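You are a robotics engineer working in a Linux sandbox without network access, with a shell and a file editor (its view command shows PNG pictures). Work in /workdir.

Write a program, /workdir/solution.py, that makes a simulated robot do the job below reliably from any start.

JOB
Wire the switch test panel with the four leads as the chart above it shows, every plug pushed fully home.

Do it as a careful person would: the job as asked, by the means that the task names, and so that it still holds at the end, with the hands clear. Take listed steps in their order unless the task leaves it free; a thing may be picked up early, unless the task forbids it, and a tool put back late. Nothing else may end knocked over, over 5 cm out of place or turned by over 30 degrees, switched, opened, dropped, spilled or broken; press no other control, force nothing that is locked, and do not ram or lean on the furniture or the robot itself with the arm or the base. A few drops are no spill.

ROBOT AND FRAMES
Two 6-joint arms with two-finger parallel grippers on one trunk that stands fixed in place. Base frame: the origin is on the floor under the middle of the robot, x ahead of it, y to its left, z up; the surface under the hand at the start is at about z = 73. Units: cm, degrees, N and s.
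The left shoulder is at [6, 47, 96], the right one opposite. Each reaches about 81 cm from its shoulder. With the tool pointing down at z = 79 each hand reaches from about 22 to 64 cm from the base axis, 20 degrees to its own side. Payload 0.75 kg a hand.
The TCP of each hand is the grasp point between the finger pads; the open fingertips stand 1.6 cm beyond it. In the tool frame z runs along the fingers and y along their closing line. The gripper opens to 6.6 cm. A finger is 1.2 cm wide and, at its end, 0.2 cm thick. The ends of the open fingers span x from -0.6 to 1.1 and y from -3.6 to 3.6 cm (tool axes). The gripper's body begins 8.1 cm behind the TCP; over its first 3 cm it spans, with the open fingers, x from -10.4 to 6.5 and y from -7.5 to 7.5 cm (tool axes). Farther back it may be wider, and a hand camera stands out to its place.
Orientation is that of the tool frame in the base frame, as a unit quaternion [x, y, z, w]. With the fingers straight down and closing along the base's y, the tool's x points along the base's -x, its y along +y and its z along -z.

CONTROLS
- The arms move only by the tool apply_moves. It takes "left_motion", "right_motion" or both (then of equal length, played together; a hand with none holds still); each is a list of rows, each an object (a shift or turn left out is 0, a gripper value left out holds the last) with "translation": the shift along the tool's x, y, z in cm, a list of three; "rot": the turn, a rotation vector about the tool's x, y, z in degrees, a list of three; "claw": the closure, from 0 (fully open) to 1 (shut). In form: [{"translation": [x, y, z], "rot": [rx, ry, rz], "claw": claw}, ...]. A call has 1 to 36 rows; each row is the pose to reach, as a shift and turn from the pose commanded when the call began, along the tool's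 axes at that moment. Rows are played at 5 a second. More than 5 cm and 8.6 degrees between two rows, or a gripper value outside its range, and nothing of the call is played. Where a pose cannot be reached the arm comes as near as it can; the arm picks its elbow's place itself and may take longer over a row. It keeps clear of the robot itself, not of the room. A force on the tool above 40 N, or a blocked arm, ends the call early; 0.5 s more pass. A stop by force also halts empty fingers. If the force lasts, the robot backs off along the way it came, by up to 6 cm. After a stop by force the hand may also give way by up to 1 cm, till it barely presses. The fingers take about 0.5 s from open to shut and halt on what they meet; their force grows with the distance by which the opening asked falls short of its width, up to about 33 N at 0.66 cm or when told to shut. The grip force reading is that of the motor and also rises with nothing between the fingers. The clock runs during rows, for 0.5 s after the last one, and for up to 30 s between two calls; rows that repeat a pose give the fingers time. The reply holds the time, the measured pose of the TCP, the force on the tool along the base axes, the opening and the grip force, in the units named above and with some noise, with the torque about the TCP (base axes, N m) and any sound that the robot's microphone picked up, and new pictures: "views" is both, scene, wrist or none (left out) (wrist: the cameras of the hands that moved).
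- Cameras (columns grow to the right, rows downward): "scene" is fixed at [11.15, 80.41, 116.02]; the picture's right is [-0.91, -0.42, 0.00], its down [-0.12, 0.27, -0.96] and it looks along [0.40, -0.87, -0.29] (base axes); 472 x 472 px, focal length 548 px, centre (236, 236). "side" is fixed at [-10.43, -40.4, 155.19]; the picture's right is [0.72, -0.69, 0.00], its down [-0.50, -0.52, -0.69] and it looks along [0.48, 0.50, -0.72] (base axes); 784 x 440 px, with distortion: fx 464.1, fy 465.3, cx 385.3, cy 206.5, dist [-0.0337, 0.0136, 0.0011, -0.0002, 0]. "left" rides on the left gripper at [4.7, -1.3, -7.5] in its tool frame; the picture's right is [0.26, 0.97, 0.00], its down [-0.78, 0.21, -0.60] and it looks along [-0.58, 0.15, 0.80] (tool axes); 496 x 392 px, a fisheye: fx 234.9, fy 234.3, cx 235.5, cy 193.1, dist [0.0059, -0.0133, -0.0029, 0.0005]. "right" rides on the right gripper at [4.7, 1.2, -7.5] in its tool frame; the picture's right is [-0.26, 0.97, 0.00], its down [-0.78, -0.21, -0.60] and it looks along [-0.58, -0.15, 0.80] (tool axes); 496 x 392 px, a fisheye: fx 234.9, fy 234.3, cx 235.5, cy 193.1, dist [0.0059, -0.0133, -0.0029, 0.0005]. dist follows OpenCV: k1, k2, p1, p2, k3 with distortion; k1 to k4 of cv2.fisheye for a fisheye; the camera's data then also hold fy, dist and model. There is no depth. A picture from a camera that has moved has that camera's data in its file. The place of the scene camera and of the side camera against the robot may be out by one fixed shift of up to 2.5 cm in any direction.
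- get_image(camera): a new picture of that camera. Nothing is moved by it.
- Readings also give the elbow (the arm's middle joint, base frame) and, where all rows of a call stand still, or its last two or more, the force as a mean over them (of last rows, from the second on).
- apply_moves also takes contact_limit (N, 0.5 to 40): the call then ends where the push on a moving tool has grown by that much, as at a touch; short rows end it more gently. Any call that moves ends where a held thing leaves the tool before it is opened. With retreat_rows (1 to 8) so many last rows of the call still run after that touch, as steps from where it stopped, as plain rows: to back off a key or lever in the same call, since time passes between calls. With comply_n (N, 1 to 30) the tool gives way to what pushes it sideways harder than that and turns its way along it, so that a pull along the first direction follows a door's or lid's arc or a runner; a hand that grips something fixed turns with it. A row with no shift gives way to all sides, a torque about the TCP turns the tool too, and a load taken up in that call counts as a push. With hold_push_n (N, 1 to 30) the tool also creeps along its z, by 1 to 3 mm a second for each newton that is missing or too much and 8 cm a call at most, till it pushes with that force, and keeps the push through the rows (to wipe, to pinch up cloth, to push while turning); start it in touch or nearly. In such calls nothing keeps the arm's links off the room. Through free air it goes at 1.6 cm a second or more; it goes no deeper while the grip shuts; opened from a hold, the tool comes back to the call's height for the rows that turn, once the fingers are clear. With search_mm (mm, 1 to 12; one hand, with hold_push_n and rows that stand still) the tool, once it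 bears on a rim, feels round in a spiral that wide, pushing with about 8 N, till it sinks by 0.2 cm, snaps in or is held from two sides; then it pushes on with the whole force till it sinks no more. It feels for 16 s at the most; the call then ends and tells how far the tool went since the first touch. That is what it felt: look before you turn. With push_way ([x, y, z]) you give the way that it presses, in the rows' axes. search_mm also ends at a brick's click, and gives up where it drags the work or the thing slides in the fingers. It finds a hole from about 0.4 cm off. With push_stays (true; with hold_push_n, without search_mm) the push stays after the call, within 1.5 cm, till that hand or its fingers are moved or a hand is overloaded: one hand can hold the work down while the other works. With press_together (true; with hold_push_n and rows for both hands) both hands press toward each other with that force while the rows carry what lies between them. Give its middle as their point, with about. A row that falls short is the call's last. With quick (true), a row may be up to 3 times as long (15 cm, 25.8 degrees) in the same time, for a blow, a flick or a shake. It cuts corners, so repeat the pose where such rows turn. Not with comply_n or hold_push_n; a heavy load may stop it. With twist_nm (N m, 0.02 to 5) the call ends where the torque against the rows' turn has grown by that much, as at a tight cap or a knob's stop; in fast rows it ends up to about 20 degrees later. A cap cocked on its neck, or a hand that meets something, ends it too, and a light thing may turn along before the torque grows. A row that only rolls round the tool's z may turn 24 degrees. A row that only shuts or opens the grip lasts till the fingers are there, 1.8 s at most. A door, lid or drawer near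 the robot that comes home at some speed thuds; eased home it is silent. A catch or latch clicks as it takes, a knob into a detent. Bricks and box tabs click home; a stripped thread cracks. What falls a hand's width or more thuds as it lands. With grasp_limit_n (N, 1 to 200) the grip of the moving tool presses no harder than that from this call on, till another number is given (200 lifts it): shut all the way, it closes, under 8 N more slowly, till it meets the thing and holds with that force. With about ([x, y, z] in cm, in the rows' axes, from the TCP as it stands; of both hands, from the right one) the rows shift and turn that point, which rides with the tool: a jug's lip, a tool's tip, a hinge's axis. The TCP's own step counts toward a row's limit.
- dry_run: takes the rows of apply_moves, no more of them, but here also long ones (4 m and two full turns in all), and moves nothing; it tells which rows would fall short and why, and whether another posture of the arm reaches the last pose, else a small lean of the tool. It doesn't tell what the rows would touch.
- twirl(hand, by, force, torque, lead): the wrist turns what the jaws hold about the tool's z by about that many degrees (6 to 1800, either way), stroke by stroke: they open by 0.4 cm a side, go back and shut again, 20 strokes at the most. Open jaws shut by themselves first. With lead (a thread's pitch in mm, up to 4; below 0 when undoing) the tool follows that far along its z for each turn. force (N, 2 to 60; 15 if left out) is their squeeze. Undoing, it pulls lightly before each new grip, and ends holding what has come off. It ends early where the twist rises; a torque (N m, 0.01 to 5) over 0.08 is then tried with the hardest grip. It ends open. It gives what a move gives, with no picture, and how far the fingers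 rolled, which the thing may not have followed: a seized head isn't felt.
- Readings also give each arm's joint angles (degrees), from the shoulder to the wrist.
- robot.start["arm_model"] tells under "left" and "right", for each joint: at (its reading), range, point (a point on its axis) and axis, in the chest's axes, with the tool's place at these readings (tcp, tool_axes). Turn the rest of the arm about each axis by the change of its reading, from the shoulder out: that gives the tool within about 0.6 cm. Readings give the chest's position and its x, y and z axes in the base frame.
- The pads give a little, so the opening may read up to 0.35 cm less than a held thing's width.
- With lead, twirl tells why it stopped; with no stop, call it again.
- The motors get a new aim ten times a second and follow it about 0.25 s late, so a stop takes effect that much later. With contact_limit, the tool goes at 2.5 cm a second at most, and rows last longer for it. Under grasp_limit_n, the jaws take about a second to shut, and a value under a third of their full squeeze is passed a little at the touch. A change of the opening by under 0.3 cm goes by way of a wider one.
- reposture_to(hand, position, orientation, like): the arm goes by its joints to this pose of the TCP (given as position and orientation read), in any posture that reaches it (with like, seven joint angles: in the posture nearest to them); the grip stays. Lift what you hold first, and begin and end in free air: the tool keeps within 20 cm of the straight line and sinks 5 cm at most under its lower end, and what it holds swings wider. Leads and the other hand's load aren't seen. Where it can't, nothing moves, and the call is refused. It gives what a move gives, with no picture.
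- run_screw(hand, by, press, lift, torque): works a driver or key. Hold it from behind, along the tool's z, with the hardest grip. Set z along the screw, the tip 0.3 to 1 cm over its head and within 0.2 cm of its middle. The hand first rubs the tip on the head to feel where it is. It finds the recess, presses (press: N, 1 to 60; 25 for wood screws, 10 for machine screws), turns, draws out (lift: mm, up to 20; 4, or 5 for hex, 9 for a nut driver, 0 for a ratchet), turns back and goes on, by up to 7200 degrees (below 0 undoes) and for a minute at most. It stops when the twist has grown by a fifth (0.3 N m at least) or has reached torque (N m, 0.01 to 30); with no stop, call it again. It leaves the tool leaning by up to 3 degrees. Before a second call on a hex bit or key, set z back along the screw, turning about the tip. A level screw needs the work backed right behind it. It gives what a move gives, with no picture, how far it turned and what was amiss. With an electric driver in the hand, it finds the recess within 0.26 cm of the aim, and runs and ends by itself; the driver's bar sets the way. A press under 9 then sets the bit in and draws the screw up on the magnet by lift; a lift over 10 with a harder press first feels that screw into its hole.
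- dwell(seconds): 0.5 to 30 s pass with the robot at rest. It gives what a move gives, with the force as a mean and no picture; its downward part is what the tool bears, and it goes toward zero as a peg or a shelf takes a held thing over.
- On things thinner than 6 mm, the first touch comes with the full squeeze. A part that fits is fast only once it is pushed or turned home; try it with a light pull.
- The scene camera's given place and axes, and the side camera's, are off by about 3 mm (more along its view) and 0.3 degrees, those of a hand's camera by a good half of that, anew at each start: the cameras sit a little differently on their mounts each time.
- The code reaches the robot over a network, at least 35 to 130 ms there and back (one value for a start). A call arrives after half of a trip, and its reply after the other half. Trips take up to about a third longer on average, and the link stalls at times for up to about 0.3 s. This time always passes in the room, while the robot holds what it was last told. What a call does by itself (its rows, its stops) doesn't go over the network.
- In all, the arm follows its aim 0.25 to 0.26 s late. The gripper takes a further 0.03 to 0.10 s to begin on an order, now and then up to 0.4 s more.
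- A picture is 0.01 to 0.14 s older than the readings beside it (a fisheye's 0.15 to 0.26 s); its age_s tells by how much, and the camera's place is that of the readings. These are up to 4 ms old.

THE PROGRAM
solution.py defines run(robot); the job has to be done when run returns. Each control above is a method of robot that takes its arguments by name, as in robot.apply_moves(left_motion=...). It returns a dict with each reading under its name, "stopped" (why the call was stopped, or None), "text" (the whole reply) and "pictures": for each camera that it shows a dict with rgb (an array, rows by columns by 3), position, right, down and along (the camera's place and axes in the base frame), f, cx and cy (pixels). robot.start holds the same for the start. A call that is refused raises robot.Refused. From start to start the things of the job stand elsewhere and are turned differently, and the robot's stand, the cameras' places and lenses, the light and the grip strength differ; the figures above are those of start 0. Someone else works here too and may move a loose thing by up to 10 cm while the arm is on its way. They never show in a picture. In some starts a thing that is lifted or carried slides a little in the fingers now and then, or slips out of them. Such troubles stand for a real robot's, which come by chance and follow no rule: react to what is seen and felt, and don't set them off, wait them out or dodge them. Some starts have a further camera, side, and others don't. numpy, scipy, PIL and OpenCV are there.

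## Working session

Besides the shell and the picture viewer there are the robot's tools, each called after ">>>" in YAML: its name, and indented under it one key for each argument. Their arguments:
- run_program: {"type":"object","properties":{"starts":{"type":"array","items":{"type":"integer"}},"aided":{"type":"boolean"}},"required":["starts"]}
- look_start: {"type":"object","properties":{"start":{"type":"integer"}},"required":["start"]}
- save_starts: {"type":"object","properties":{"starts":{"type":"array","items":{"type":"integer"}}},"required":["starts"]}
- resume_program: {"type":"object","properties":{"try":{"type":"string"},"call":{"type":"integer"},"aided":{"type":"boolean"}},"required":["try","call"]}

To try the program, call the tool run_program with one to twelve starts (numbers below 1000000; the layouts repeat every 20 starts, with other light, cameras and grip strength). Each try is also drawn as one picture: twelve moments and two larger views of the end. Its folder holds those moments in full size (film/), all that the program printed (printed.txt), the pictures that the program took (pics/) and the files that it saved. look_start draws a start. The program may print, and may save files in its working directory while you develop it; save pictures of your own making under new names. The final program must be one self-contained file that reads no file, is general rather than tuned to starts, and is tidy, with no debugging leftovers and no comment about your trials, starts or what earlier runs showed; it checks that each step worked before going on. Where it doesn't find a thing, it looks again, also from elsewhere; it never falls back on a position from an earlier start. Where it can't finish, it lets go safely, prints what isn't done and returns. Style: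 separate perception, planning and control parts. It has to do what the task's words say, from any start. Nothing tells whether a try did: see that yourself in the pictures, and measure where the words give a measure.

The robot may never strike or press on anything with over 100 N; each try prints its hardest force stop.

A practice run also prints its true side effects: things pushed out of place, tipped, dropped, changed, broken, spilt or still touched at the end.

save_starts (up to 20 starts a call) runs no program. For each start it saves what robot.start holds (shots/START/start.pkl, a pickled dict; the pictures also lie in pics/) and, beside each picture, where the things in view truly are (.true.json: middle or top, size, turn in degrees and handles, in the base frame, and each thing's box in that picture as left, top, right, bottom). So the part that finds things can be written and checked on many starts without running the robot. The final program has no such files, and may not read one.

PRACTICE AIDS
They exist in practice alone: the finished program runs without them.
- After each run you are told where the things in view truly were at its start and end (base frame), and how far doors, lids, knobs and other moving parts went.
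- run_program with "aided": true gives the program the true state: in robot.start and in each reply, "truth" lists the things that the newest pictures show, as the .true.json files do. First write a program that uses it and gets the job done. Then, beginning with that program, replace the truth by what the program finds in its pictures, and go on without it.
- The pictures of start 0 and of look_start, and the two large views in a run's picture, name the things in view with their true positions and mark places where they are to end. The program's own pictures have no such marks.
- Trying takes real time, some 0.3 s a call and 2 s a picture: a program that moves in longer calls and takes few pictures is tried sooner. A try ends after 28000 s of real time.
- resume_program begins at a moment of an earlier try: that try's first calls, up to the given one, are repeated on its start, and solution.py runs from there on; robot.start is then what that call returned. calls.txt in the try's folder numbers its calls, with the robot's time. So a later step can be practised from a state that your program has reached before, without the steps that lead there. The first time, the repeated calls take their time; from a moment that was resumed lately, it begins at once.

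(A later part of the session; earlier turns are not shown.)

View /workdir/tmp/z.png

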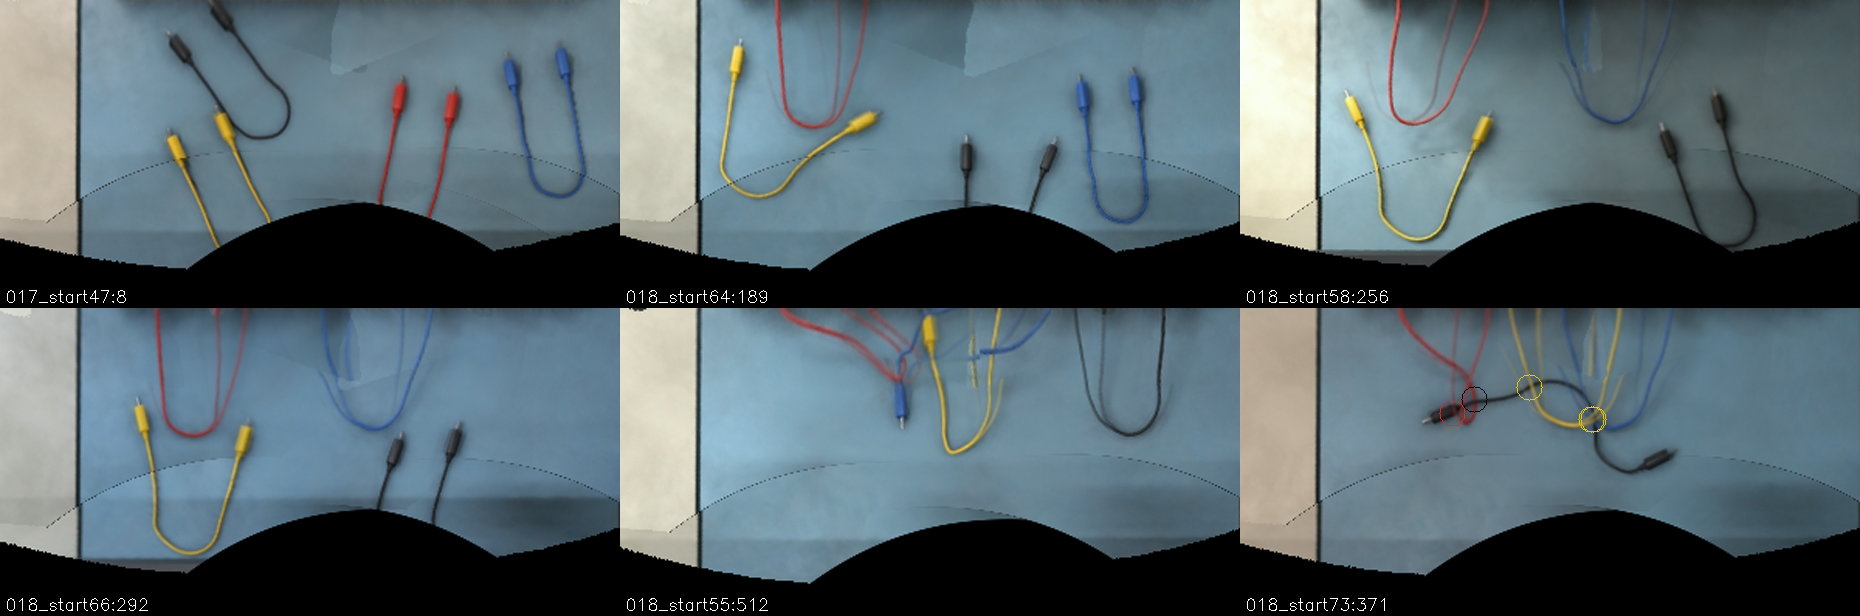

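>>> run_program:
  starts: [149,131,133,155,122,127,126,130,132,137,175,169]
  aided: true

```text
start 149: the program ran to its end; ended at 1376 s after 768 calls; force stops 4, the hardest at 40 N; side effects: none; picture: runs/023_start149/film.png
truly, at the start (base frame, cm): red test lead middle [29.4, -6.2, 73.3]; red plug middle [37.0, 1.4, 73.6], turned -63.0 degrees; red plug middle [40.1, -4.7, 73.6], turned -63.0 degrees; yellow test lead middle [41.6, 18.5, 73.4]; yellow plug middle [50.5, 24.8, 73.6], turned -74.0 degrees; yellow plug middle [52.3, 18.2, 73.6], turned -73.0 degrees; blue test lead middle [40.8, -31.6, 73.2]; blue plug middle [47.4, -23.1, 73.6], turned -56.0 degrees; blue plug middle [51.2, -28.8, 73.6], turned -56.0 degrees; black test lead middle [34.2, 13.3, 73.3]; black plug middle [45.1, 12.9, 73.7], turned -111.0 degrees; black plug middle [42.5, 6.6, 73.6], turned -111.0 degrees
truly, at the end (base frame, cm): red test lead middle [44.6, 20.7, 77.5]; red plug middle [53.6, 17.5, 78.0], turned 91.0 degrees; red plug middle [53.6, 27.0, 78.0], turned -90.0 degrees; yellow test lead middle [44.1, 4.7, 76.1]; yellow plug middle [53.6, 12.0, 78.0], turned -89.0 degrees; yellow plug middle [53.6, -2.5, 78.0], turned -89.0 degrees; blue test lead middle [44.0, -0.8, 76.2]; blue plug middle [53.5, 6.5, 78.0], turned -89.0 degrees; blue plug middle [53.6, -8.0, 78.0], turned -90.0 degrees; black test lead middle [43.9, -18.1, 75.7]; black plug middle [53.6, -13.5, 78.0], turned -90.0 degrees; black plug middle [53.6, -23.0, 78.0], turned -90.0 degrees; thumb nut middle [53.0, 60.0, 73.6], turned -90.0 degrees
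All four leads are plugged in as the chart shows.

start 131: the program ran to its end; ended at 1558 s after 843 calls; force stops 4, the hardest at 40 N; side effects: none; picture: runs/023_start131/film.png
truly, at the start (base frame, cm): red test lead middle [38.7, -12.9, 73.3]; red plug middle [48.5, -8.4, 73.6], turned -84.0 degrees; red plug middle [49.2, -15.2, 73.6], turned -84.0 degrees; yellow test lead middle [37.0, 31.1, 73.3]; yellow plug middle [47.7, 32.2, 73.6], turned -103.0 degrees; yellow plug middle [46.2, 25.5, 73.6], turned -103.0 degrees; blue test lead middle [26.2, -16.9, 73.3]; blue plug middle [36.5, -13.6, 73.7], turned -91.0 degrees; blue plug middle [36.4, -20.4, 73.6], turned -91.0 degrees; black test lead middle [33.0, 16.2, 73.3]; black plug middle [43.7, 16.9, 73.6], turned -105.0 degrees; black plug middle [42.0, 10.3, 73.6], turned -104.0 degrees
truly, at the end (base frame, cm): red test lead middle [46.8, 20.2, 75.3]; red plug middle [53.6, 17.5, 78.0], turned -90.0 degrees; red plug middle [53.6, 27.0, 78.0], turned -90.0 degrees; yellow test lead middle [44.3, 4.5, 75.6]; yellow plug middle [53.6, 12.0, 78.0], turned -89.0 degrees; yellow plug middle [53.6, -2.5, 78.0], turned -90.0 degrees; blue test lead middle [44.0, -0.7, 76.2]; blue plug middle [53.6, 6.5, 78.0], turned -89.0 degrees; blue plug middle [53.6, -8.0, 78.0], turned -91.0 degrees; black test lead middle [44.2, -17.9, 76.9]; black plug middle [53.6, -23.0, 78.0], turned -90.0 degrees; black plug middle [53.6, -13.5, 78.0], turned 74.0 degrees; thumb nut middle [53.0, 60.0, 73.6], turned -90.0 degrees
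Trying again: the right arm has no safe way for the black plug.
All four leads are plugged in as the chart shows.

start 133: the program ran to its end; ended at 1185 s after 627 calls; force stops 1, the hardest at 40 N; side effects: none; picture: runs/023_start133/film.png
truly, at the start (base frame, cm): red test lead middle [29.5, -0.6, 73.3]; red plug middle [39.9, 2.1, 73.6], turned -93.0 degrees; red plug middle [39.6, -4.4, 73.6], turned -93.0 degrees; yellow test lead middle [35.4, 28.2, 73.3]; yellow plug middle [45.4, 24.3, 73.6], turned -130.0 degrees; yellow plug middle [41.0, 19.0, 73.6], turned -130.0 degrees; blue test lead middle [40.7, -9.5, 73.3]; blue plug middle [51.5, -9.2, 73.6], turned -107.0 degrees; blue plug middle [49.5, -15.7, 73.6], turned -107.0 degrees; black test lead middle [39.6, 10.1, 73.3]; black plug middle [48.0, 16.8, 73.6], turned -70.0 degrees; black plug middle [50.3, 10.5, 73.6], turned -70.0 degrees
truly, at the end (base frame, cm): red test lead middle [43.8, 22.2, 76.0]; red plug middle [53.6, 27.0, 78.0], turned -90.0 degrees; red plug middle [53.6, 17.5, 78.0], turned -90.0 degrees; yellow test lead middle [44.1, 4.7, 75.9]; yellow plug middle [53.6, 12.0, 78.0], turned -89.0 degrees; yellow plug middle [53.6, -2.5, 78.0], turned -91.0 degrees; blue test lead middle [45.6, -0.6, 76.2]; blue plug middle [53.6, -8.0, 78.0], turned -90.0 degrees; blue plug middle [53.6, 6.5, 78.0], turned -89.0 degrees; black test lead middle [43.8, -18.1, 75.8]; black plug middle [53.6, -13.5, 78.0], turned -91.0 degrees; black plug middle [53.6, -23.0, 78.0], turned -90.0 degrees; thumb nut middle [53.0, 60.0, 73.6], turned -90.0 degrees
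All four leads are plugged in as the chart shows.

start 155: the program ran to its end; ended at 1294 s after 697 calls; force stops 4, the hardest at 40 N; side effects: none; picture: runs/023_start155/film.png
truly, at the start (base frame, cm): red test lead middle [38.6, -7.8, 73.3]; red plug middle [47.1, -3.9, 73.6], turned -66.0 degrees; red plug middle [49.8, -10.2, 73.7], turned -67.0 degrees; yellow test lead middle [29.6, 29.8, 73.3]; yellow plug middle [40.0, 27.1, 73.6], turned -123.0 degrees; yellow plug middle [36.3, 21.4, 73.6], turned -123.0 degrees; blue test lead middle [24.8, -11.5, 73.3]; blue plug middle [35.0, -8.1, 73.7], turned -90.0 degrees; blue plug middle [35.0, -14.9, 73.6], turned -90.0 degrees; black test lead middle [30.8, 8.7, 73.3]; black plug middle [41.3, 10.7, 73.6], turned -98.0 degrees; black plug middle [40.4, 3.9, 73.6], turned -98.0 degrees
truly, at the end (base frame, cm): red test lead middle [44.5, 24.9, 76.0]; red plug middle [53.6, 27.0, 78.0], turned -89.0 degrees; red plug middle [53.6, 17.5, 78.0], turned -90.0 degrees; yellow test lead middle [44.1, 4.7, 75.8]; yellow plug middle [53.6, 12.0, 78.0], turned -89.0 degrees; yellow plug middle [53.6, -2.5, 78.0], turned -90.0 degrees; blue test lead middle [44.1, -0.8, 76.0]; blue plug middle [53.6, 6.5, 78.0], turned -90.0 degrees; blue plug middle [53.6, -8.0, 78.0], turned -90.0 degrees; black test lead middle [43.7, -18.3, 75.9]; black plug middle [53.6, -13.5, 78.0], turned -90.0 degrees; black plug middle [53.6, -23.0, 78.0], turned -90.0 degrees; thumb nut middle [53.0, 60.0, 73.6], turned -90.0 degrees
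All four leads are plugged in as the chart shows.

start 122: the program ran to its end; ended at 1310 s after 687 calls; force stops 0; side effects: none; picture: runs/023_start122/film.png
truly, at the start (base frame, cm): red test lead middle [36.4, -10.6, 73.3]; red plug middle [45.6, -4.9, 73.6], turned -77.0 degrees; red plug middle [47.2, -11.6, 73.6], turned -77.0 degrees; yellow test lead middle [27.1, 26.8, 73.3]; yellow plug middle [37.8, 26.2, 73.6], turned -111.0 degrees; yellow plug middle [35.3, 19.9, 73.6], turned -111.0 degrees; blue test lead middle [30.6, -15.4, 73.4]; blue plug middle [40.8, -18.8, 73.7], turned -124.0 degrees; blue plug middle [37.0, -24.0, 73.6], turned -126.0 degrees; black test lead middle [34.6, 0.5, 73.3]; black plug middle [42.7, 7.5, 73.6], turned -67.0 degrees; black plug middle [45.3, 1.2, 73.6], turned -67.0 degrees
truly, at the end (base frame, cm): red test lead middle [38.7, 22.2, 76.0]; red plug middle [48.6, 27.0, 78.0], turned -89.0 degrees; red plug middle [48.6, 17.5, 78.0], turned -89.0 degrees; yellow test lead middle [39.1, 4.8, 76.0]; yellow plug middle [48.6, 12.0, 78.0], turned -89.0 degrees; yellow plug middle [48.6, -2.5, 78.0], turned -91.0 degrees; blue test lead middle [39.0, -0.7, 76.2]; blue plug middle [48.6, 6.5, 78.0], turned -90.0 degrees; blue plug middle [48.6, -8.0, 78.0], turned -90.0 degrees; black test lead middle [38.8, -18.1, 75.9]; black plug middle [48.6, -13.5, 78.0], turned -90.0 degrees; black plug middle [48.6, -23.0, 78.0], turned -91.0 degrees; thumb nut middle [48.0, 60.0, 73.6], turned -90.0 degrees
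All four leads are plugged in as the chart shows.

start 127: the program ran to its end; ended at 1440 s after 768 calls; force stops 2, the hardest at 40 N; side effects: none; picture: runs/023_start127/film.png
truly, at the start (base frame, cm): red test lead middle [31.3, -5.8, 73.3]; red plug middle [42.0, -4.3, 73.6], turned -100.0 degrees; red plug middle [40.8, -11.0, 73.6], turned -100.0 degrees; yellow test lead middle [27.7, 17.2, 73.3]; yellow plug middle [35.6, 24.5, 73.6], turned -66.0 degrees; yellow plug middle [38.4, 18.3, 73.6], turned -66.0 degrees; blue test lead middle [35.7, -24.1, 73.3]; blue plug middle [45.1, -18.6, 73.6], turned -78.0 degrees; blue plug middle [46.5, -25.3, 73.6], turned -78.0 degrees; black test lead middle [42.4, 15.2, 73.3]; black plug middle [48.4, 24.1, 73.6], turned -52.0 degrees; black plug middle [52.6, 18.8, 73.6], turned -52.0 degrees
truly, at the end (base frame, cm): red test lead middle [43.8, 22.2, 75.9]; red plug middle [53.6, 27.0, 78.0], turned -90.0 degrees; red plug middle [53.6, 17.5, 78.0], turned -90.0 degrees; yellow test lead middle [44.1, 4.8, 75.9]; yellow plug middle [53.6, 12.0, 78.0], turned -90.0 degrees; yellow plug middle [53.6, -2.5, 78.0], turned -91.0 degrees; blue test lead middle [44.3, -0.5, 75.6]; blue plug middle [53.6, 6.5, 78.0], turned -89.0 degrees; blue plug middle [53.6, -8.0, 78.0], turned -90.0 degrees; black test lead middle [43.7, -18.2, 76.6]; black plug middle [53.6, -23.0, 78.0], turned 90.0 degrees; black plug middle [53.6, -13.5, 78.0], turned 90.0 degrees; thumb nut middle [53.0, 60.0, 73.6], turned -90.0 degrees
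Trying again: the right arm has no safe way for the blue plug.
All four leads are plugged in as the chart shows.

start 126: the program ran to its end; ended at 1108 s after 595 calls; force stops 0; side effects: none; picture: runs/023_start126/film.png
truly, at the start (base frame, cm): red test lead middle [33.4, -6.4, 73.3]; red plug middle [44.1, -6.1, 73.6], turned -107.0 degrees; red plug middle [42.1, -12.7, 73.6], turned -107.0 degrees; yellow test lead middle [25.7, 32.6, 73.3]; yellow plug middle [36.2, 30.3, 73.6], turned -121.0 degrees; yellow plug middle [32.7, 24.5, 73.6], turned -121.0 degrees; blue test lead middle [27.0, -28.3, 73.3]; blue plug middle [35.5, -21.7, 73.6], turned -71.0 degrees; blue plug middle [37.8, -28.1, 73.6], turned -71.0 degrees; black test lead middle [25.6, 3.4, 73.3]; black plug middle [34.1, 10.1, 73.6], turned -70.0 degrees; black plug middle [36.4, 3.7, 73.6], turned -70.0 degrees
truly, at the end (base frame, cm): red test lead middle [38.8, 22.5, 76.0]; red plug middle [48.6, 27.0, 78.0], turned -90.0 degrees; red plug middle [48.6, 17.5, 78.0], turned -90.0 degrees; yellow test lead middle [39.1, 4.8, 76.0]; yellow plug middle [48.6, 12.0, 78.0], turned -90.0 degrees; yellow plug middle [48.6, -2.5, 78.0], turned -90.0 degrees; blue test lead middle [39.0, -0.7, 76.2]; blue plug middle [48.6, 6.5, 78.0], turned -89.0 degrees; blue plug middle [48.6, -8.0, 78.0], turned -90.0 degrees; black test lead middle [38.8, -18.1, 75.9]; black plug middle [48.6, -13.5, 78.0], turned -90.0 degrees; black plug middle [48.6, -23.0, 78.0], turned -91.0 degrees; thumb nut middle [48.0, 60.0, 73.6], turned -90.0 degrees; thumb nut middle [54.5, 60.0, 73.6], turned -90.0 degrees
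All four leads are plugged in as the chart shows.

start 130: the program ran to its end; ended at 1271 s after 650 calls; force stops 2, the hardest at 40 N; side effects: none; picture: runs/023_start130/film.png
truly, at the start (base frame, cm): red test lead middle [25.0, 9.1, 73.4]; red plug middle [35.3, 12.2, 73.7], turned -91.0 degrees; red plug middle [35.2, 5.3, 73.6], turned -91.0 degrees; yellow test lead middle [30.4, 41.0, 73.3]; yellow plug middle [41.2, 40.9, 73.6], turned -109.0 degrees; yellow plug middle [39.0, 34.5, 73.6], turned -109.0 degrees; blue test lead middle [31.1, -6.2, 73.3]; blue plug middle [41.8, -4.9, 73.6], turned -101.0 degrees; blue plug middle [40.5, -11.6, 73.6], turned -101.0 degrees; black test lead middle [32.8, 11.3, 73.3]; black plug middle [39.3, 19.9, 73.6], turned -55.0 degrees; black plug middle [43.1, 14.2, 73.6], turned -55.0 degrees
truly, at the end (base frame, cm): red test lead middle [38.8, 32.2, 75.8]; red plug middle [48.6, 37.0, 78.0], turned -89.0 degrees; red plug middle [48.6, 27.5, 78.0], turned -90.0 degrees; yellow test lead middle [39.1, 14.7, 75.9]; yellow plug middle [48.6, 21.9, 78.0], turned -89.0 degrees; yellow plug middle [48.6, 7.5, 78.0], turned -90.0 degrees; blue test lead middle [39.0, 9.2, 76.1]; blue plug middle [48.6, 16.5, 78.0], turned -90.0 degrees; blue plug middle [48.6, 2.0, 78.0], turned -90.0 degrees; black test lead middle [38.8, -8.1, 75.7]; black plug middle [48.6, -3.5, 78.0], turned -91.0 degrees; black plug middle [48.6, -13.0, 78.0], turned -90.0 degrees; rubber stamp middle [30.0, -74.8, 93.9], turned 180.0 degrees; ink pad middle [17.0, -77.8, 90.8], turned 180.0 degrees
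All four leads are plugged in as the chart shows.

start 132: the program ran to its end; ended at 1020 s after 566 calls; force stops 0; side effects: none; picture: runs/023_start132/film.png
truly, at the start (base frame, cm): red test lead middle [32.0, -13.9, 73.3]; red plug middle [40.5, -7.4, 73.6], turned -70.0 degrees; red plug middle [42.7, -13.7, 73.6], turned -70.0 degrees; yellow test lead middle [34.2, 29.5, 73.3]; yellow plug middle [45.0, 29.3, 73.6], turned -110.0 degrees; yellow plug middle [42.7, 22.9, 73.6], turned -110.0 degrees; blue test lead middle [30.6, -20.7, 73.4]; blue plug middle [41.3, -22.3, 73.7], turned -116.0 degrees; blue plug middle [38.3, -28.1, 73.6], turned -116.0 degrees; black test lead middle [29.1, 7.3, 73.3]; black plug middle [38.0, 13.3, 73.6], turned -74.0 degrees; black plug middle [39.9, 6.8, 73.6], turned -74.0 degrees
truly, at the end (base frame, cm): red test lead middle [38.9, 22.5, 75.9]; red plug middle [48.6, 17.5, 78.0], turned 132.0 degrees; red plug middle [48.6, 27.0, 78.0], turned 90.0 degrees; yellow test lead middle [39.1, 4.8, 76.0]; yellow plug middle [48.6, 12.0, 78.0], turned -90.0 degrees; yellow plug middle [48.6, -2.5, 78.0], turned -90.0 degrees; blue test lead middle [39.1, -0.7, 76.1]; blue plug middle [48.6, 6.5, 78.0], turned -89.0 degrees; blue plug middle [48.6, -8.0, 78.0], turned -90.0 degrees; black test lead middle [38.7, -18.1, 76.0]; black plug middle [48.6, -13.5, 78.0], turned -90.0 degrees; black plug middle [48.6, -23.0, 78.0], turned -91.0 degrees; thumb nut middle [48.0, 60.0, 73.6], turned -90.0 degrees
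All four leads are plugged in as the chart shows.

start 137: the program ran to its end; ended at 1169 s after 655 calls; force stops 1, the hardest at 40 N; side effects: none; picture: runs/023_start137/film.png
truly, at the start (base frame, cm): red test lead middle [35.4, -9.9, 73.3]; red plug middle [43.6, -2.9, 73.6], turned -68.0 degrees; red plug middle [46.2, -9.2, 73.6], turned -68.0 degrees; yellow test lead middle [27.6, 21.5, 73.3]; yellow plug middle [38.4, 22.0, 73.6], turned -106.0 degrees; yellow plug middle [36.5, 15.4, 73.6], turned -106.0 degrees; blue test lead middle [36.5, -23.2, 73.3]; blue plug middle [47.3, -22.3, 73.6], turned -104.0 degrees; blue plug middle [45.7, -29.0, 73.6], turned -104.0 degrees; black test lead middle [35.5, 7.1, 73.3]; black plug middle [44.2, 13.5, 73.6], turned -72.0 degrees; black plug middle [46.2, 7.0, 73.6], turned -72.0 degrees
truly, at the end (base frame, cm): red test lead middle [38.7, 17.3, 76.1]; red plug middle [48.6, 22.0, 78.0], turned -90.0 degrees; red plug middle [48.6, 12.5, 78.0], turned -90.0 degrees; yellow test lead middle [39.1, -0.1, 76.0]; yellow plug middle [48.6, 7.0, 78.0], turned -90.0 degrees; yellow plug middle [48.6, -7.5, 78.0], turned -91.0 degrees; blue test lead middle [39.4, -6.1, 75.4]; blue plug middle [48.6, 1.5, 78.0], turned -90.0 degrees; blue plug middle [48.6, -13.0, 78.0], turned -90.0 degrees; black test lead middle [39.1, -23.1, 76.7]; black plug middle [48.6, -18.5, 78.0], turned 42.0 degrees; black plug middle [48.6, -28.0, 78.0], turned 89.0 degrees; thumb nut middle [48.0, 55.0, 73.6], turned -90.0 degrees; thumb nut middle [54.5, 55.0, 73.6], turned -90.0 degrees; contact bridge middle [52.5, 61.4, 73.5], turned -104.0 degrees
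All four leads are plugged in as the chart shows.

start 175: the program ran to its end; ended at 1144 s after 588 calls; force stops 1, the hardest at 40 N; side effects: none; picture: runs/023_start175/film.png
truly, at the start (base frame, cm): red test lead middle [38.6, -7.8, 73.3]; red plug middle [47.1, -3.9, 73.6], turned -66.0 degrees; red plug middle [49.8, -10.2, 73.7], turned -67.0 degrees; yellow test lead middle [29.6, 29.8, 73.3]; yellow plug middle [40.0, 27.1, 73.6], turned -123.0 degrees; yellow plug middle [36.3, 21.4, 73.6], turned -123.0 degrees; blue test lead middle [24.8, -11.5, 73.3]; blue plug middle [35.0, -8.1, 73.7], turned -90.0 degrees; blue plug middle [35.0, -14.9, 73.6], turned -90.0 degrees; black test lead middle [30.8, 8.7, 73.3]; black plug middle [41.3, 10.7, 73.6], turned -98.0 degrees; black plug middle [40.4, 3.9, 73.6], turned -98.0 degrees
truly, at the end (base frame, cm): red test lead middle [44.3, 24.7, 76.1]; red plug middle [53.6, 27.0, 78.0], turned -90.0 degrees; red plug middle [53.6, 17.5, 78.0], turned -90.0 degrees; yellow test lead middle [44.1, 4.7, 76.0]; yellow plug middle [53.6, 11.9, 78.0], turned -89.0 degrees; yellow plug middle [53.6, -2.5, 78.0], turned -90.0 degrees; blue test lead middle [44.0, -0.6, 76.1]; blue plug middle [53.6, 6.5, 78.0], turned -90.0 degrees; blue plug middle [53.6, -8.0, 78.0], turned -91.0 degrees; black test lead middle [43.8, -18.2, 76.0]; black plug middle [53.6, -13.5, 78.0], turned -90.0 degrees; black plug middle [53.6, -23.0, 78.0], turned -90.0 degrees; thumb nut middle [53.0, 60.0, 73.6], turned -90.0 degrees
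All four leads are plugged in as the chart shows.

start 169: the program ran to its end; ended at 1271 s after 657 calls; force stops 0; side effects: none; picture: runs/023_start169/film.png
truly, at the start (base frame, cm): red test lead middle [29.4, -6.2, 73.3]; red plug middle [37.0, 1.4, 73.6], turned -63.0 degrees; red plug middle [40.1, -4.7, 73.6], turned -63.0 degrees; yellow test lead middle [41.6, 18.5, 73.4]; yellow plug middle [50.5, 24.8, 73.6], turned -74.0 degrees; yellow plug middle [52.3, 18.2, 73.6], turned -73.0 degrees; blue test lead middle [40.8, -31.6, 73.2]; blue plug middle [47.4, -23.1, 73.6], turned -56.0 degrees; blue plug middle [51.2, -28.8, 73.6], turned -56.0 degrees; black test lead middle [34.2, 13.3, 73.3]; black plug middle [45.1, 12.9, 73.7], turned -111.0 degrees; black plug middle [42.5, 6.6, 73.6], turned -111.0 degrees
truly, at the end (base frame, cm): red test lead middle [46.8, 20.4, 76.6]; red plug middle [53.6, 17.5, 78.0], turned -90.0 degrees; red plug middle [53.6, 27.0, 78.0], turned -90.0 degrees; yellow test lead middle [44.1, 4.7, 76.1]; yellow plug middle [53.6, 12.0, 78.0], turned -90.0 degrees; yellow plug middle [53.6, -2.5, 78.0], turned -90.0 degrees; blue test lead middle [44.0, -0.7, 76.2]; blue plug middle [53.6, 6.5, 78.0], turned -90.0 degrees; blue plug middle [53.6, -8.0, 78.0], turned -90.0 degrees; black test lead middle [43.8, -18.1, 75.8]; black plug middle [53.6, -13.5, 78.0], turned -91.0 degrees; black plug middle [53.6, -23.0, 78.0], turned -90.0 degrees; thumb nut middle [53.0, 60.0, 73.6], turned -90.0 degrees
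All four leads are plugged in as the chart shows.
```

```bash
cd /workdir; cat tmp/th.py; cat tmp/br.sh; for r in runs/023*; do echo "$(basename $r) moves $(grep -c 'MOVE t' $r/notes.txt) unc $(grep -c UNCOVER $r/notes.txt) cable $(grep -c CABLE $r/notes.txt) foul $(grep -c FOULED $r/notes.txt) setbacks $(grep -c SETBACK $r/notes.txt) again $(grep -c AGAIN $r/notes.txt) $(grep SCENE $r/notes.txt | tail -1 | cut -c1-30)"; done; grep -h "stopped in\|stopped" runs/023*/notes.txt | cut -c1-260
```

```text
import sys,pickle,numpy as np
np.set_printoptions(precision=2,suppress=True,linewidth=200)
run=sys.argv[1]; L=pickle.load(open(f'/workdir/runs/{run}/log.pkl','rb'))
# history of seated plugs' truth
last={}
for e in L:
    for t in e.get('truth') or []:
        if t['name'].endswith(' plug') and t['centre'][2]>77.5 and t['centre'][2]<78.4 and e['tag']=='survey':
            c=np.array(t['centre']); key=(t['name'],round(c[1]/2))
            v=np.r_[c,t['yaw'],t['tilt']]
            if key not in last or np.abs(last[key]-v)[:3].max()>0.04:
                print(e['n'],t['name'],v); last[key]=v
#!/bin/bash
# brief of runs
for r in "$@"; do echo "== $r"; grep -E "SCENE|MOVE|SETBACK|PUSH|PRESS|AGAIN|END|stopped|short|Trace|withdraw" /workdir/runs/$r/notes.txt | sed -E 's/SCENE t=[0-9]+ sim=[0-9]+ ([0-9]+) views \[[0-9, ]*\] (\{[^}]*\})?.*/V\1 \2/; s/MOVE t=[0-9]+ //; s/ q \[.*//; s/array//; s/  +/ /g; s/open 3.2//; s/np.float64//g' | awk '/\] V4 ?$/{next} /PUSH True/{printf " ok(%s)",$5; next} /PUSH False/{printf " no%s",$1; next} /\] V[0-9]/{printf " |%s %s %s %s",$2,$3,$4,$5; next} {printf "\n%s",substr($0,1,200)} END{print ""}'; done
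023_start122 moves 19 unc 1 cable 0 foul 0 setbacks 0 again 7 [687] SCENE t=2136 sim=1309 6 
023_start126 moves 14 unc 0 cable 0 foul 1 setbacks 0 again 7 [595] SCENE t=1900 sim=1107 6 
023_start127 moves 19 unc 1 cable 1 foul 0 setbacks 1 again 7 [768] SCENE t=2405 sim=1440 6 
023_start130 moves 16 unc 0 cable 1 foul 0 setbacks 0 again 7 [650] SCENE t=2055 sim=1271 6 
023_start131 moves 20 unc 1 cable 1 foul 0 setbacks 1 again 7 [843] SCENE t=2525 sim=1557 6 
023_start132 moves 13 unc 0 cable 0 foul 0 setbacks 0 again 7 [566] SCENE t=1752 sim=1019 6 
023_start133 moves 16 unc 2 cable 0 foul 0 setbacks 0 again 7 [627] SCENE t=1961 sim=1184 6 
023_start137 moves 16 unc 0 cable 1 foul 0 setbacks 0 again 7 [655] SCENE t=1998 sim=1168 6 
023_start149 moves 18 unc 2 cable 1 foul 0 setbacks 0 again 7 [768] SCENE t=2255 sim=1375 6 
023_start155 moves 14 unc 2 cable 1 foul 0 setbacks 0 again 7 [697] SCENE t=2174 sim=1293 6 
023_start169 moves 18 unc 2 cable 1 foul 0 setbacks 0 again 7 [657] SCENE t=2123 sim=1271 6 
023_start175 moves 15 unc 1 cable 0 foul 0 setbacks 0 again 7 [588] SCENE t=1869 sim=1144 6 
[586]    ! ["stopped in row 1 (left hand): the force on the tool changed by as much as was asked; the commanded pose now lies on the row's line, as far along as the tool got"]
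[588]    ! ["stopped in row 1 (left hand): the force on the tool changed by as much as was asked; the commanded pose now lies on the row's line, as far along as the tool got"]
[590]    ! ["stopped in row 1 (left hand): the force on the tool changed by as much as was asked; the commanded pose now lies on the row's line, as far along as the tool got"]
[628]    ! ["stopped in row 1 (right hand): the force on the tool changed by as much as was asked; the commanded pose now lies on the row's line, as far along as the tool got"]
[513]    ! ["stopped in row 1 (left hand): the force on the tool changed by as much as was asked; the commanded pose now lies on the row's line, as far along as the tool got"]
[179]    ! ["stopped in row 1 (right hand): the force on the tool changed by as much as was asked; the commanded pose now lies on the row's line, as far along as the tool got"]
[647]    ! ["stopped in row 1 (left hand): the force on the tool changed by as much as was asked; the commanded pose now lies on the row's line, as far along as the tool got"]
[672]    ! ['stopped in row 1 (left hand): the force on the tool passed its limit at 40 N (the readings are from after the stop); the commanded pose is now the measured one']
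[689]    ! ['stopped in row 1 (right hand): the force on the tool passed its limit at 40 N (the readings are from after the stop); the commanded pose is now the measured one']
[578]    ! ["stopped in row 1 (left hand): the force on the tool changed by as much as was asked; the commanded pose now lies on the row's line, as far along as the tool got"]
[600]    ! ['stopped in row 1 (left hand): the force on the tool passed its limit at 40 N (the readings are from after the stop); the commanded pose is now the measured one']
[617]    ! ['stopped in row 1 (left hand): the force on the tool passed its limit at 40 N (the readings are from after the stop); the commanded pose is now the measured one']
[211]    ! ["stopped in row 1 (left hand): the force on the tool changed by as much as was asked; the commanded pose now lies on the row's line, as far along as the tool got"]
[699]    ! ["stopped in row 1 (left hand): the force on the tool changed by as much as was asked; the commanded pose now lies on the row's line, as far along as the tool got"]
[719]    ! ['stopped in row 1 (left hand): the force on the tool passed its limit at 40 N (the readings are from after the stop); the commanded pose is now the measured one']
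[739]    ! ["stopped in row 1 (left hand): the force on the tool changed by as much as was asked; the commanded pose now lies on the row's line, as far along as the tool got"]
[741]    ! ['stopped in row 1 (left hand): the force on the tool passed its limit at 40 N (the readings are from after the stop); the commanded pose is now the measured one']
[785]    ! ['stopped in row 1 (right hand): the force on the tool passed its limit at 40 N (the readings are from after the stop); the commanded pose is now the measured one']
[827]    ! ["stopped in row 1 (right hand): the force on the tool changed by as much as was asked; the commanded pose now lies on the row's line, as far along as the tool got"]
[831]    ! ["stopped in row 1 (right hand): the force on the tool changed by as much as was asked; the commanded pose now lies on the row's line, as far along as the tool got"]
[832]    ! ['stopped in row 1 (right hand): the force on the tool passed its limit at 40 N (the readings are from after the stop); the commanded pose is now the measured one']
[488]    ! ["stopped in row 1 (right hand): the force on the tool changed by as much as was asked; the commanded pose now lies on the row's line, as far along as the tool got"]
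[509]    ! ["stopped in row 1 (left hand): the force on the tool changed by as much as was asked; the commanded pose now lies on the row's line, as far along as the tool got"]
[529]    ! ["stopped in row 1 (left hand): the force on the tool changed by as much as was asked; the commanded pose now lies on the row's line, as far along as the tool got"]
[573]    ! ['stopped in row 1 (right hand): the force on the tool passed its limit at 40 N (the readings are from after the stop); the commanded pose is now the measured one']
[503]    ! ["stopped in row 1 (left hand): the force on the tool changed by as much as was asked; the commanded pose now lies on the row's line, as far along as the tool got"]
[576]    ! ['stopped in row 1 (right hand): the force on the tool passed its limit at 40 N (the readings are from after the stop); the commanded pose is now the measured one']
[249]    ! ['stopped in row 1 (left hand): the force on the tool passed its limit at 40 N (the readings are from after the stop); the commanded pose is now the measured one']
[624]    ! ["stopped in row 1 (left hand): the force on the tool changed by as much as was asked; the commanded pose now lies on the row's line, as far along as the tool got"]
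[647]    ! ["stopped in row 1 (left hand): the force on the tool changed by as much as was asked; the commanded pose now lies on the row's line, as far along as the tool got"]
[651]    ! ['stopped in row 1 (left hand): the force on the tool passed its limit at 40 N (the readings are from after the stop); the commanded pose is now the measured one']
[671]    ! ["stopped in row 1 (left hand): the force on the tool changed by as much as was asked; the commanded pose now lies on the row's line, as far along as the tool got"]
[673]    ! ['stopped in row 1 (left hand): the force on the tool passed its limit at 40 N (the readings are from after the stop); the commanded pose is now the measured one']
[694]    ! ['stopped in row 1 (right hand): the force on the tool passed its limit at 40 N (the readings are from after the stop); the commanded pose is now the measured one']
[171]    ! ['stopped in row 1 (left hand): the force on the tool passed its limit at 40 N (the readings are from after the stop); the commanded pose is now the measured one']
[316]    ! ['stopped in row 1 (left hand): the force on the tool passed its limit at 40 N (the readings are from after the stop); the commanded pose is now the measured one']
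[589]    ! ['stopped in row 1 (left hand): the force on the tool passed its limit at 40 N (the readings are from after the stop); the commanded pose is now the measured one']
[612]    ! ["stopped in row 1 (left hand): the force on the tool changed by as much as was asked; the commanded pose now lies on the row's line, as far along as the tool got"]
[613]    ! ['stopped in row 2 (left hand): the force on the tool passed its limit at 40 N (the readings are from after the stop); the commanded pose is now the measured one']
[656]    ! ["stopped in row 1 (right hand): the force on the tool changed by as much as was asked; the commanded pose now lies on the row's line, as far along as the tool got"]
[181]    ! ["stopped in row 1 (left hand): the force on the tool changed by as much as was asked; the commanded pose now lies on the row's line, as far along as the tool got"]
[573]    ! ["stopped in row 1 (right hand): the force on the tool changed by as much as was asked; the commanded pose now lies on the row's line, as far along as the tool got"]
[576]    ! ["stopped in row 1 (right hand): the force on the tool changed by as much as was asked; the commanded pose now lies on the row's line, as far along as the tool got"]
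[577]    ! ['stopped in row 1 (right hand): the force on the tool passed its limit at 40 N (the readings are from after the stop); the commanded pose is now the measured one']
```

```bash
cd /workdir; ls; ls src; wc -l src/*; cat build.sh; cd tmp; python3 th.py 023_start149 | tail -30
```

```text
__pycache__
build.sh
pics
runs
shots
solution.py
src
start0
tmp
10_geometry.py
11_model.py
20_panel.py
21_plugs.py
22_survey.py
23_calibration.py
30_kinematics.py
31_room.py
32_moves.py
40_arm.py
41_hand.py
42_handling.py
50_job.py
   151 src/10_geometry.py
    66 src/11_model.py
   277 src/20_panel.py
   198 src/21_plugs.py
   217 src/22_survey.py
    53 src/23_calibration.py
   105 src/30_kinematics.py
   150 src/31_room.py
   505 src/32_moves.py
   168 src/40_arm.py
   141 src/41_hand.py
   228 src/42_handling.py
   203 src/50_job.py
  2462 total
#!/bin/bash
# usage: build.sh [extra main file]
cd /workdir
cat src/[0-9]*.py > tmp/lib.py
if [ -n "$1" ]; then cat tmp/lib.py "$@" > solution.py; else cp tmp/lib.py solution.py; fi
python3 -m py_compile solution.py
213 yellow plug [ 53.6  12.   78.  -90.   89. ]
253 yellow plug [ 53.6  -2.5  78.  -90.   90. ]
294 black plug [ 53.6 -13.5  78.  -90.   89. ]
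330 black plug [ 53.6 -23.   78.  -90.   90. ]
382 red plug [ 53.6  27.   78.  -89.   91. ]
479 red plug [53.6 17.5 78.  91.  90. ]
538 blue plug [ 53.6  -8.   78.  -89.   90. ]
601 blue plug [ 53.5   6.5  78.  -89.   90. ]
```

```bash
cd /workdir; cat src/40_arm.py src/41_hand.py
```

```text
# ======================================================================================
# Control: one soft arm
# ======================================================================================

FULL_OPENING = 6.6
MOST_ROWS = 36
END_TOLERANCE = np.repeat([4.0, 10.0], 3)
NEAR_FORCE_STOP = 38.0


class Setback(Exception):
    """A step didn't work out; the job looks afresh and goes on."""


# A fit that breaks down on an odd picture is a setback too.
SETBACKS = (Setback, ArithmeticError, LookupError, ValueError, cv2.error)


class Friction:
    """Each joint trails its command by a dead band; this learns the bands and leads the command by them."""

    # How the middle and the half width of each band grow with each cm that the wrist reaches out.
    BY_REACH = np.array([[0.0, 0.0], [-0.04, 0.019], [0.018, 0.0], [0.0, 0.0], [-0.012, 0.0], [0.0, 0.0]])

    def __init__(self, kinematics):
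        self.kinematics = kinematics
        self.usual = np.array([[0.0, 0.14], [-0.48, 1.05], [0.05, 0.43], [0.0, 0.18], [-0.15, 0.2], [0.0, 0.15]])
        self.doubt = np.array([np.diag([0.15, 0.2 * half]) ** 2 for _, half in self.usual])

    def band(self, q):
        """The middle and the half width of each joint's band at a posture."""
        reach = np.linalg.norm((self.kinematics.links(q)[1] - self.kinematics.shoulder)[:2])
        return (self.usual + self.BY_REACH * (reach - 45.0)).T

    def lead(self, q, lag, change):
        middle, half = self.band(q)
        wanted = np.clip(lag + 25.0 * change, middle - half, middle + half)
        return np.where(np.abs(change) > 0.004, wanted, lag)

    def learn(self, q, lag, way, distance):
        """Take in the lags after a free move; `way` is +1 or -1 for the joints that were sliding at its end."""
        middle, half = self.band(q)
        for joint, (usual, doubt) in enumerate(zip(self.usual, self.doubt)):
            doubt += np.diag([0.005, 0.0005]) ** 2 * (1.0 + distance) ** 2
            if way[joint]:
                effect = np.array([1.0, way[joint]])
                gain = doubt @ effect / (effect @ doubt @ effect + (0.15 if joint < 3 else 0.25) ** 2)
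                usual += gain * (lag[joint] - middle[joint] - way[joint] * half[joint])
                usual[1] = max(usual[1], 0.05)
                doubt -= np.outer(gain, effect @ doubt)


class Arm:
    """Sends rows to one arm and keeps track of its readings and of the pose last commanded."""

    def __init__(self, robot, side):
        self.robot, self.side = robot, side
        self.kinematics = Kinematics(robot.start["arm_model"][side], np.array(robot.start["chest position"]))
        self.friction = Friction(self.kinematics)
        self.take(robot.start)
        self.command = self.tool

    def take(self, reply):
        side = self.side
        self.reply = reply
        self.tool = Pose(reply[f"{side}_position"], Rotation.from_quat(reply[f"{side}_orientation"]).as_matrix())
        joints = np.array(reply[f"{side}_joint angles"])[USED_JOINTS]
        exact = self.kinematics.nearest(self.tool, joints)
        self.q = exact if exact is not None and np.abs(exact - joints).max() < 1.5 else joints
        self.opening = reply[f"{side}_width"]

    def force(self):
        return np.linalg.norm(self.reply[f"{self.side}_wrist_force"])

    def send(self, poses, opening=None, **options):
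        """Play commanded poses as one call.  True if all of them were played.

        Near its force stop the robot may ease off between calls, which shifts its command.  A stop at the
        lightest touch then brings that back to a known place, the tool's own.
        """
        if self.force() > NEAR_FORCE_STOP:
            self.play([self.tool], contact_limit=0.5)
        return self.play(poses, opening, **options)

    def play(self, poses, opening=None, **options):
        rows = []
        for pose in in_short_steps(self.command, poses):
            step = self.command.step_to(pose)
            rows.append({"translation": step[:3].tolist(), "rot": step[3:].tolist()})
            if opening is not None:
                rows[-1]["claw"] = float(np.clip(1.0 - opening / FULL_OPENING, 0.0, 1.0))
        try:
            self.take(self.robot.apply_moves(**{f"{self.side}_motion": rows}, **options))
        except self.robot.Refused as refusal:
            raise Setback(f"the {self.side} arm refused a move: {refusal}") from refusal
        astray = "out of reach" in self.reply["text"] and np.linalg.norm(self.tool.step_to(poses[-1]) / END_TOLERANCE) > 1.0
        whole = not self.reply["stopped"] and not astray
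        self.command = poses[-1] if whole else self.tool
        return whole

    def lag(self):
        commanded = self.kinematics.nearest(self.command, self.q)
        return np.zeros(6) if commanded is None else np.clip(commanded - self.q, -4.0, 4.0)

    def follow(self, path, pace=3.0, opening=None, **options):
        """Go through a list of postures at up to `pace` cm a row.  True if nothing stopped the arm."""
        start, before, lag = self.q, self.q, self.lag()
        slid, poses, last_q = np.zeros(6), [self.command], self.q
        for index, q in enumerate(path):
            change, before = q - before, q
            slid = np.where(slid * change < 0.0, 0.0, slid) + change
            lag = self.friction.lead(q, lag, change)
            pose = self.kinematics.tool(q + lag)
            step = poses[-1].step_to(pose)
            if (index == len(path) - 1 or np.linalg.norm(step[:3]) > pace - 1.0 or np.linalg.norm(step[3:]) > 4.0
                    or np.abs(q - last_q).max() > 8.0):
                poses += in_short_steps(poses[-1], [pose], pace)
                last_q = q
        poses = poses[1:] + [poses[-1]] * 2
        for first in range(0, len(poses), MOST_ROWS):
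            final = first + MOST_ROWS >= len(poses)
            if not self.send(poses[first:first + MOST_ROWS], opening, **(options if final else {})):
                return False
        moved = (np.abs(slid) > 0.3) & (np.abs(self.q - path[-1]) < 0.7 * np.abs(slid))
        self.friction.learn(self.q, self.lag(), np.sign(slid) * moved, np.linalg.norm((self.q - start)[:3]))
        return True

    def grip(self, opening, **options):
        return self.send([self.command] * 3, opening, **options)

    def relax(self):
        """Command the joints to where they are, so that they push on nothing."""
        self.send([self.kinematics.tool(self.q + self.friction.band(self.q)[0])] * 2)


def in_short_steps(start, poses, pace=4.5):
    """The poses, with more between them where they are too far apart for one row."""
    rows = []
    for last, pose in zip([start] + poses, poses):
        step = last.step_to(pose)
        pieces = int(max(np.linalg.norm(step[:3]) / pace, np.linalg.norm(step[3:]) / 8.0)) + 1
        rows += [last.nudged(step * k / pieces) for k in range(1, pieces + 1)]
    return rows


class Creep:
    """Fine steps of an arm: each joint is led by the lag with which it last slid that way."""

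    LEAST = np.array([0.04, 0.05, 0.06, 0.1, 0.1, 0.2])

    def __init__(self, arm):
        self.arm = arm
        middle, half = arm.friction.band(arm.q)
        lag = arm.lag()
        self.edges = np.array([np.minimum(middle - 0.9 * half, lag), np.maximum(middle + 0.9 * half, lag)])

    def lead(self, change):
        """The lags that make the joints slide by `change`; those that are to stay keep theirs."""
        return np.where(np.abs(change) > self.LEAST, self.edges[(change > 0.0).astype(int), np.arange(6)], self.arm.lag() - change)

    def step(self, q, **options):
        arm, change = self.arm, q - self.arm.q
        whole = arm.send([arm.kinematics.tool(q + self.lead(change))], **options)
        ends = (change > 0.0).astype(int), np.arange(6)
        self.edges[ends] += 0.6 * (np.abs(change) > self.LEAST) * np.clip(arm.lag() - self.edges[ends], -0.6, 0.6)
        return whole


GRIPPED = (0.95, 1.42)


@dataclass
class Load:
    """A plug in the hand: its pose in the tool frame as it was taken and as it was last seen.

    `tether` is where its cable comes from, and `anchor` is the same if that end can't give way.
    """
    colour: str
    taken: Pose
    hold: Pose
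    tether: np.ndarray = None
    anchor: np.ndarray = None
    by_cable: bool = False


class Hand(Arm):
    """An arm with its camera.  Its poses are true ones in the panel frame, kept right by what it sees."""

    def __init__(self, robot, side, scene):
        super().__init__(robot, side)
        self.scene, self.calibration, self.partner = scene, None, None
        self.first_view = View(robot.start["pictures"][side])
        self.mount = self.tool.inverse() @ self.first_view.reported
        self.residual, self.mat, self.view, self.fix = Pose(), None, None, None
        self.plug, self.load = None, None

    def model(self):
        model = self.calibration.model(self.side)
        model.tip = model.tip @ self.residual @ self.mount.inverse()
        return model

    def pose(self):
        return self.model().tool(self.q)

    def held(self):
        return self.pose() @ self.load.hold

    def balls(self):
        return arm_balls(self.model(), self.q, hand_balls(self.opening))

    def picture(self):
        if self.side not in self.reply["pictures"]:
            self.send([self.command] * 2, views="wrist")
        self.view = View(self.reply["pictures"][self.side])
        mask_own_hand(self.view, self.mount, self.opening)
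        return self.view

    def look(self):
        """Take the picture, place it against the panel, and bring the calibration and the load up to date."""
        view, calibration = self.picture(), self.calibration
        view.pose, covariance = calibration.predict(self.side, self.q)
        mask_balls(view, self.partner.balls() + [0.0, 0.0, 0.0, 0.8])
        if self.load is not None:
            mask_plug(view, view.pose @ self.mount.inverse() @ self.load.hold)
        self.fix = fit_camera(view, view.pose, 4.0 * covariance + spread(0.3, 0.7), self.scene.filled)
        self.residual = Pose()
        if self.fix.good():
            calibration.update(self.side, self.q, self.fix)
            expected = calibration.model(self.side).tool(self.q)
            slack = spread(0.06, 0.15)
            step = slack @ np.linalg.solve(slack + self.fix.covariance, expected.step_to(self.fix.pose))
            self.residual = Pose().nudged(step)
        tool = self.pose()
        view.pose = tool @ self.mount
        mat = mat_colour(view)
        self.mat = self.mat if mat is None else mat
        view.maps = colour_maps(view, self.mat)
        if self.load is not None and not self.load.by_cable:
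            seen = held_plug(view, self.mount, self.opening, self.load.colour, tool @ self.load.taken, tool @ self.load.hold)
            self.load.hold = tool.inverse() @ seen.pose
        return view

    def router(self, opening=None, laden=True):
        others = np.vstack([self.scene.balls(self.plug), self.partner.balls() + [0.0, 0.0, 0.0, 1.5]])
        load = (self.load.hold, self.load.anchor) if laden and self.load is not None else ()
        return Router(self.model(), others, opening or self.opening, *load)

    def check(self, whole):
        """Raise a setback unless the last call ran to its end with the load still in the fingers."""
        if self.load is not None and not self.load.by_cable and self.opening < GRIPPED[0]:
            raise Setback(f"the {self.load.colour} plug slipped out of the fingers")
        if not whole:
            raise Setback(f"the {self.side} arm didn't get there ({self.reply['stopped'] or 'out of reach'})")

    def go(self, way, look, **options):
        """Follow the path that `way` finds from a posture; should the wrist stray from it, a second one."""
        for _ in range(2):
            if (path := way(self.q)) is None:
                raise Setback(f"the {self.side} arm has no safe way")
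            whole = self.follow(path, **({"views": "wrist"} if look else {}), **options)
            if whole or self.reply["stopped"]:
                break
        self.check(whole)
        return self.look() if look else None

    def travel(self, tool, like=None, opening=None, look=True):
        """Go to a pose through free air, in the posture nearest to `like` if that is given."""
        router = self.router(max(opening or 0.0, self.opening))
        goals = router.postures(tool, 2.0)
        if like is not None:
            goals = sorted(goals, key=lambda q: np.abs(q - like).sum())[:1]
        return self.go(lambda q: router.far_way(q, goals), look, opening=opening, pace=3.5)

    def carry(self, goals):
        """Take the load to the first of some postures that it can be taken to; returns which one that was."""
        router, tether = self.router(), self.load.tether
        for index, goal in enumerate(goals):
            def way(q):
                return router.far_way(q, [goal]) if tether is None else router.lofty_way(q, goal, tether)

            if way(self.q):
                self.go(way, look=True, pace=2.5)
                return index
        raise Setback(f"the {self.side} arm has no safe way for the {self.load.colour} plug")

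    def slide(self, tool, look=True):
        """Go straight to a pose near the work."""
        return self.go(lambda q: self.router(laden=False).close_way(q, tool, margin=-0.2), look, pace=2.0)

    def posture_for(self, tool, point):
        """The posture that brings a point of the tool frame to where `tool` has it; a slight turn is let be."""
        model = self.model()
        now = model.tool(self.q)
        twist = now.step_to(tool)[3:]
        turned = now.nudged(np.r_[0.0, 0.0, 0.0, twist * ramp(np.linalg.norm(twist), 0.8, 3.0)])
        q = model.nearest(turned.shifted(tool.out(point) - turned.out(point)), self.q)
        if q is None:
            raise Setback(f"the {self.side} arm can't reach that far")
        return q

    def settle(self, tool, tolerance):
        """Creep until the fingertips are within `tolerance` of where the pose has them, a few steps at most."""
        creep, tips = Creep(self), np.array([0.3, 0.0, 1.2])
        for _ in range(4):
            if np.linalg.norm(self.pose().out(tips) - tool.out(tips)) < tolerance:
                break
            self.check(creep.step(self.posture_for(tool, tips)))
```

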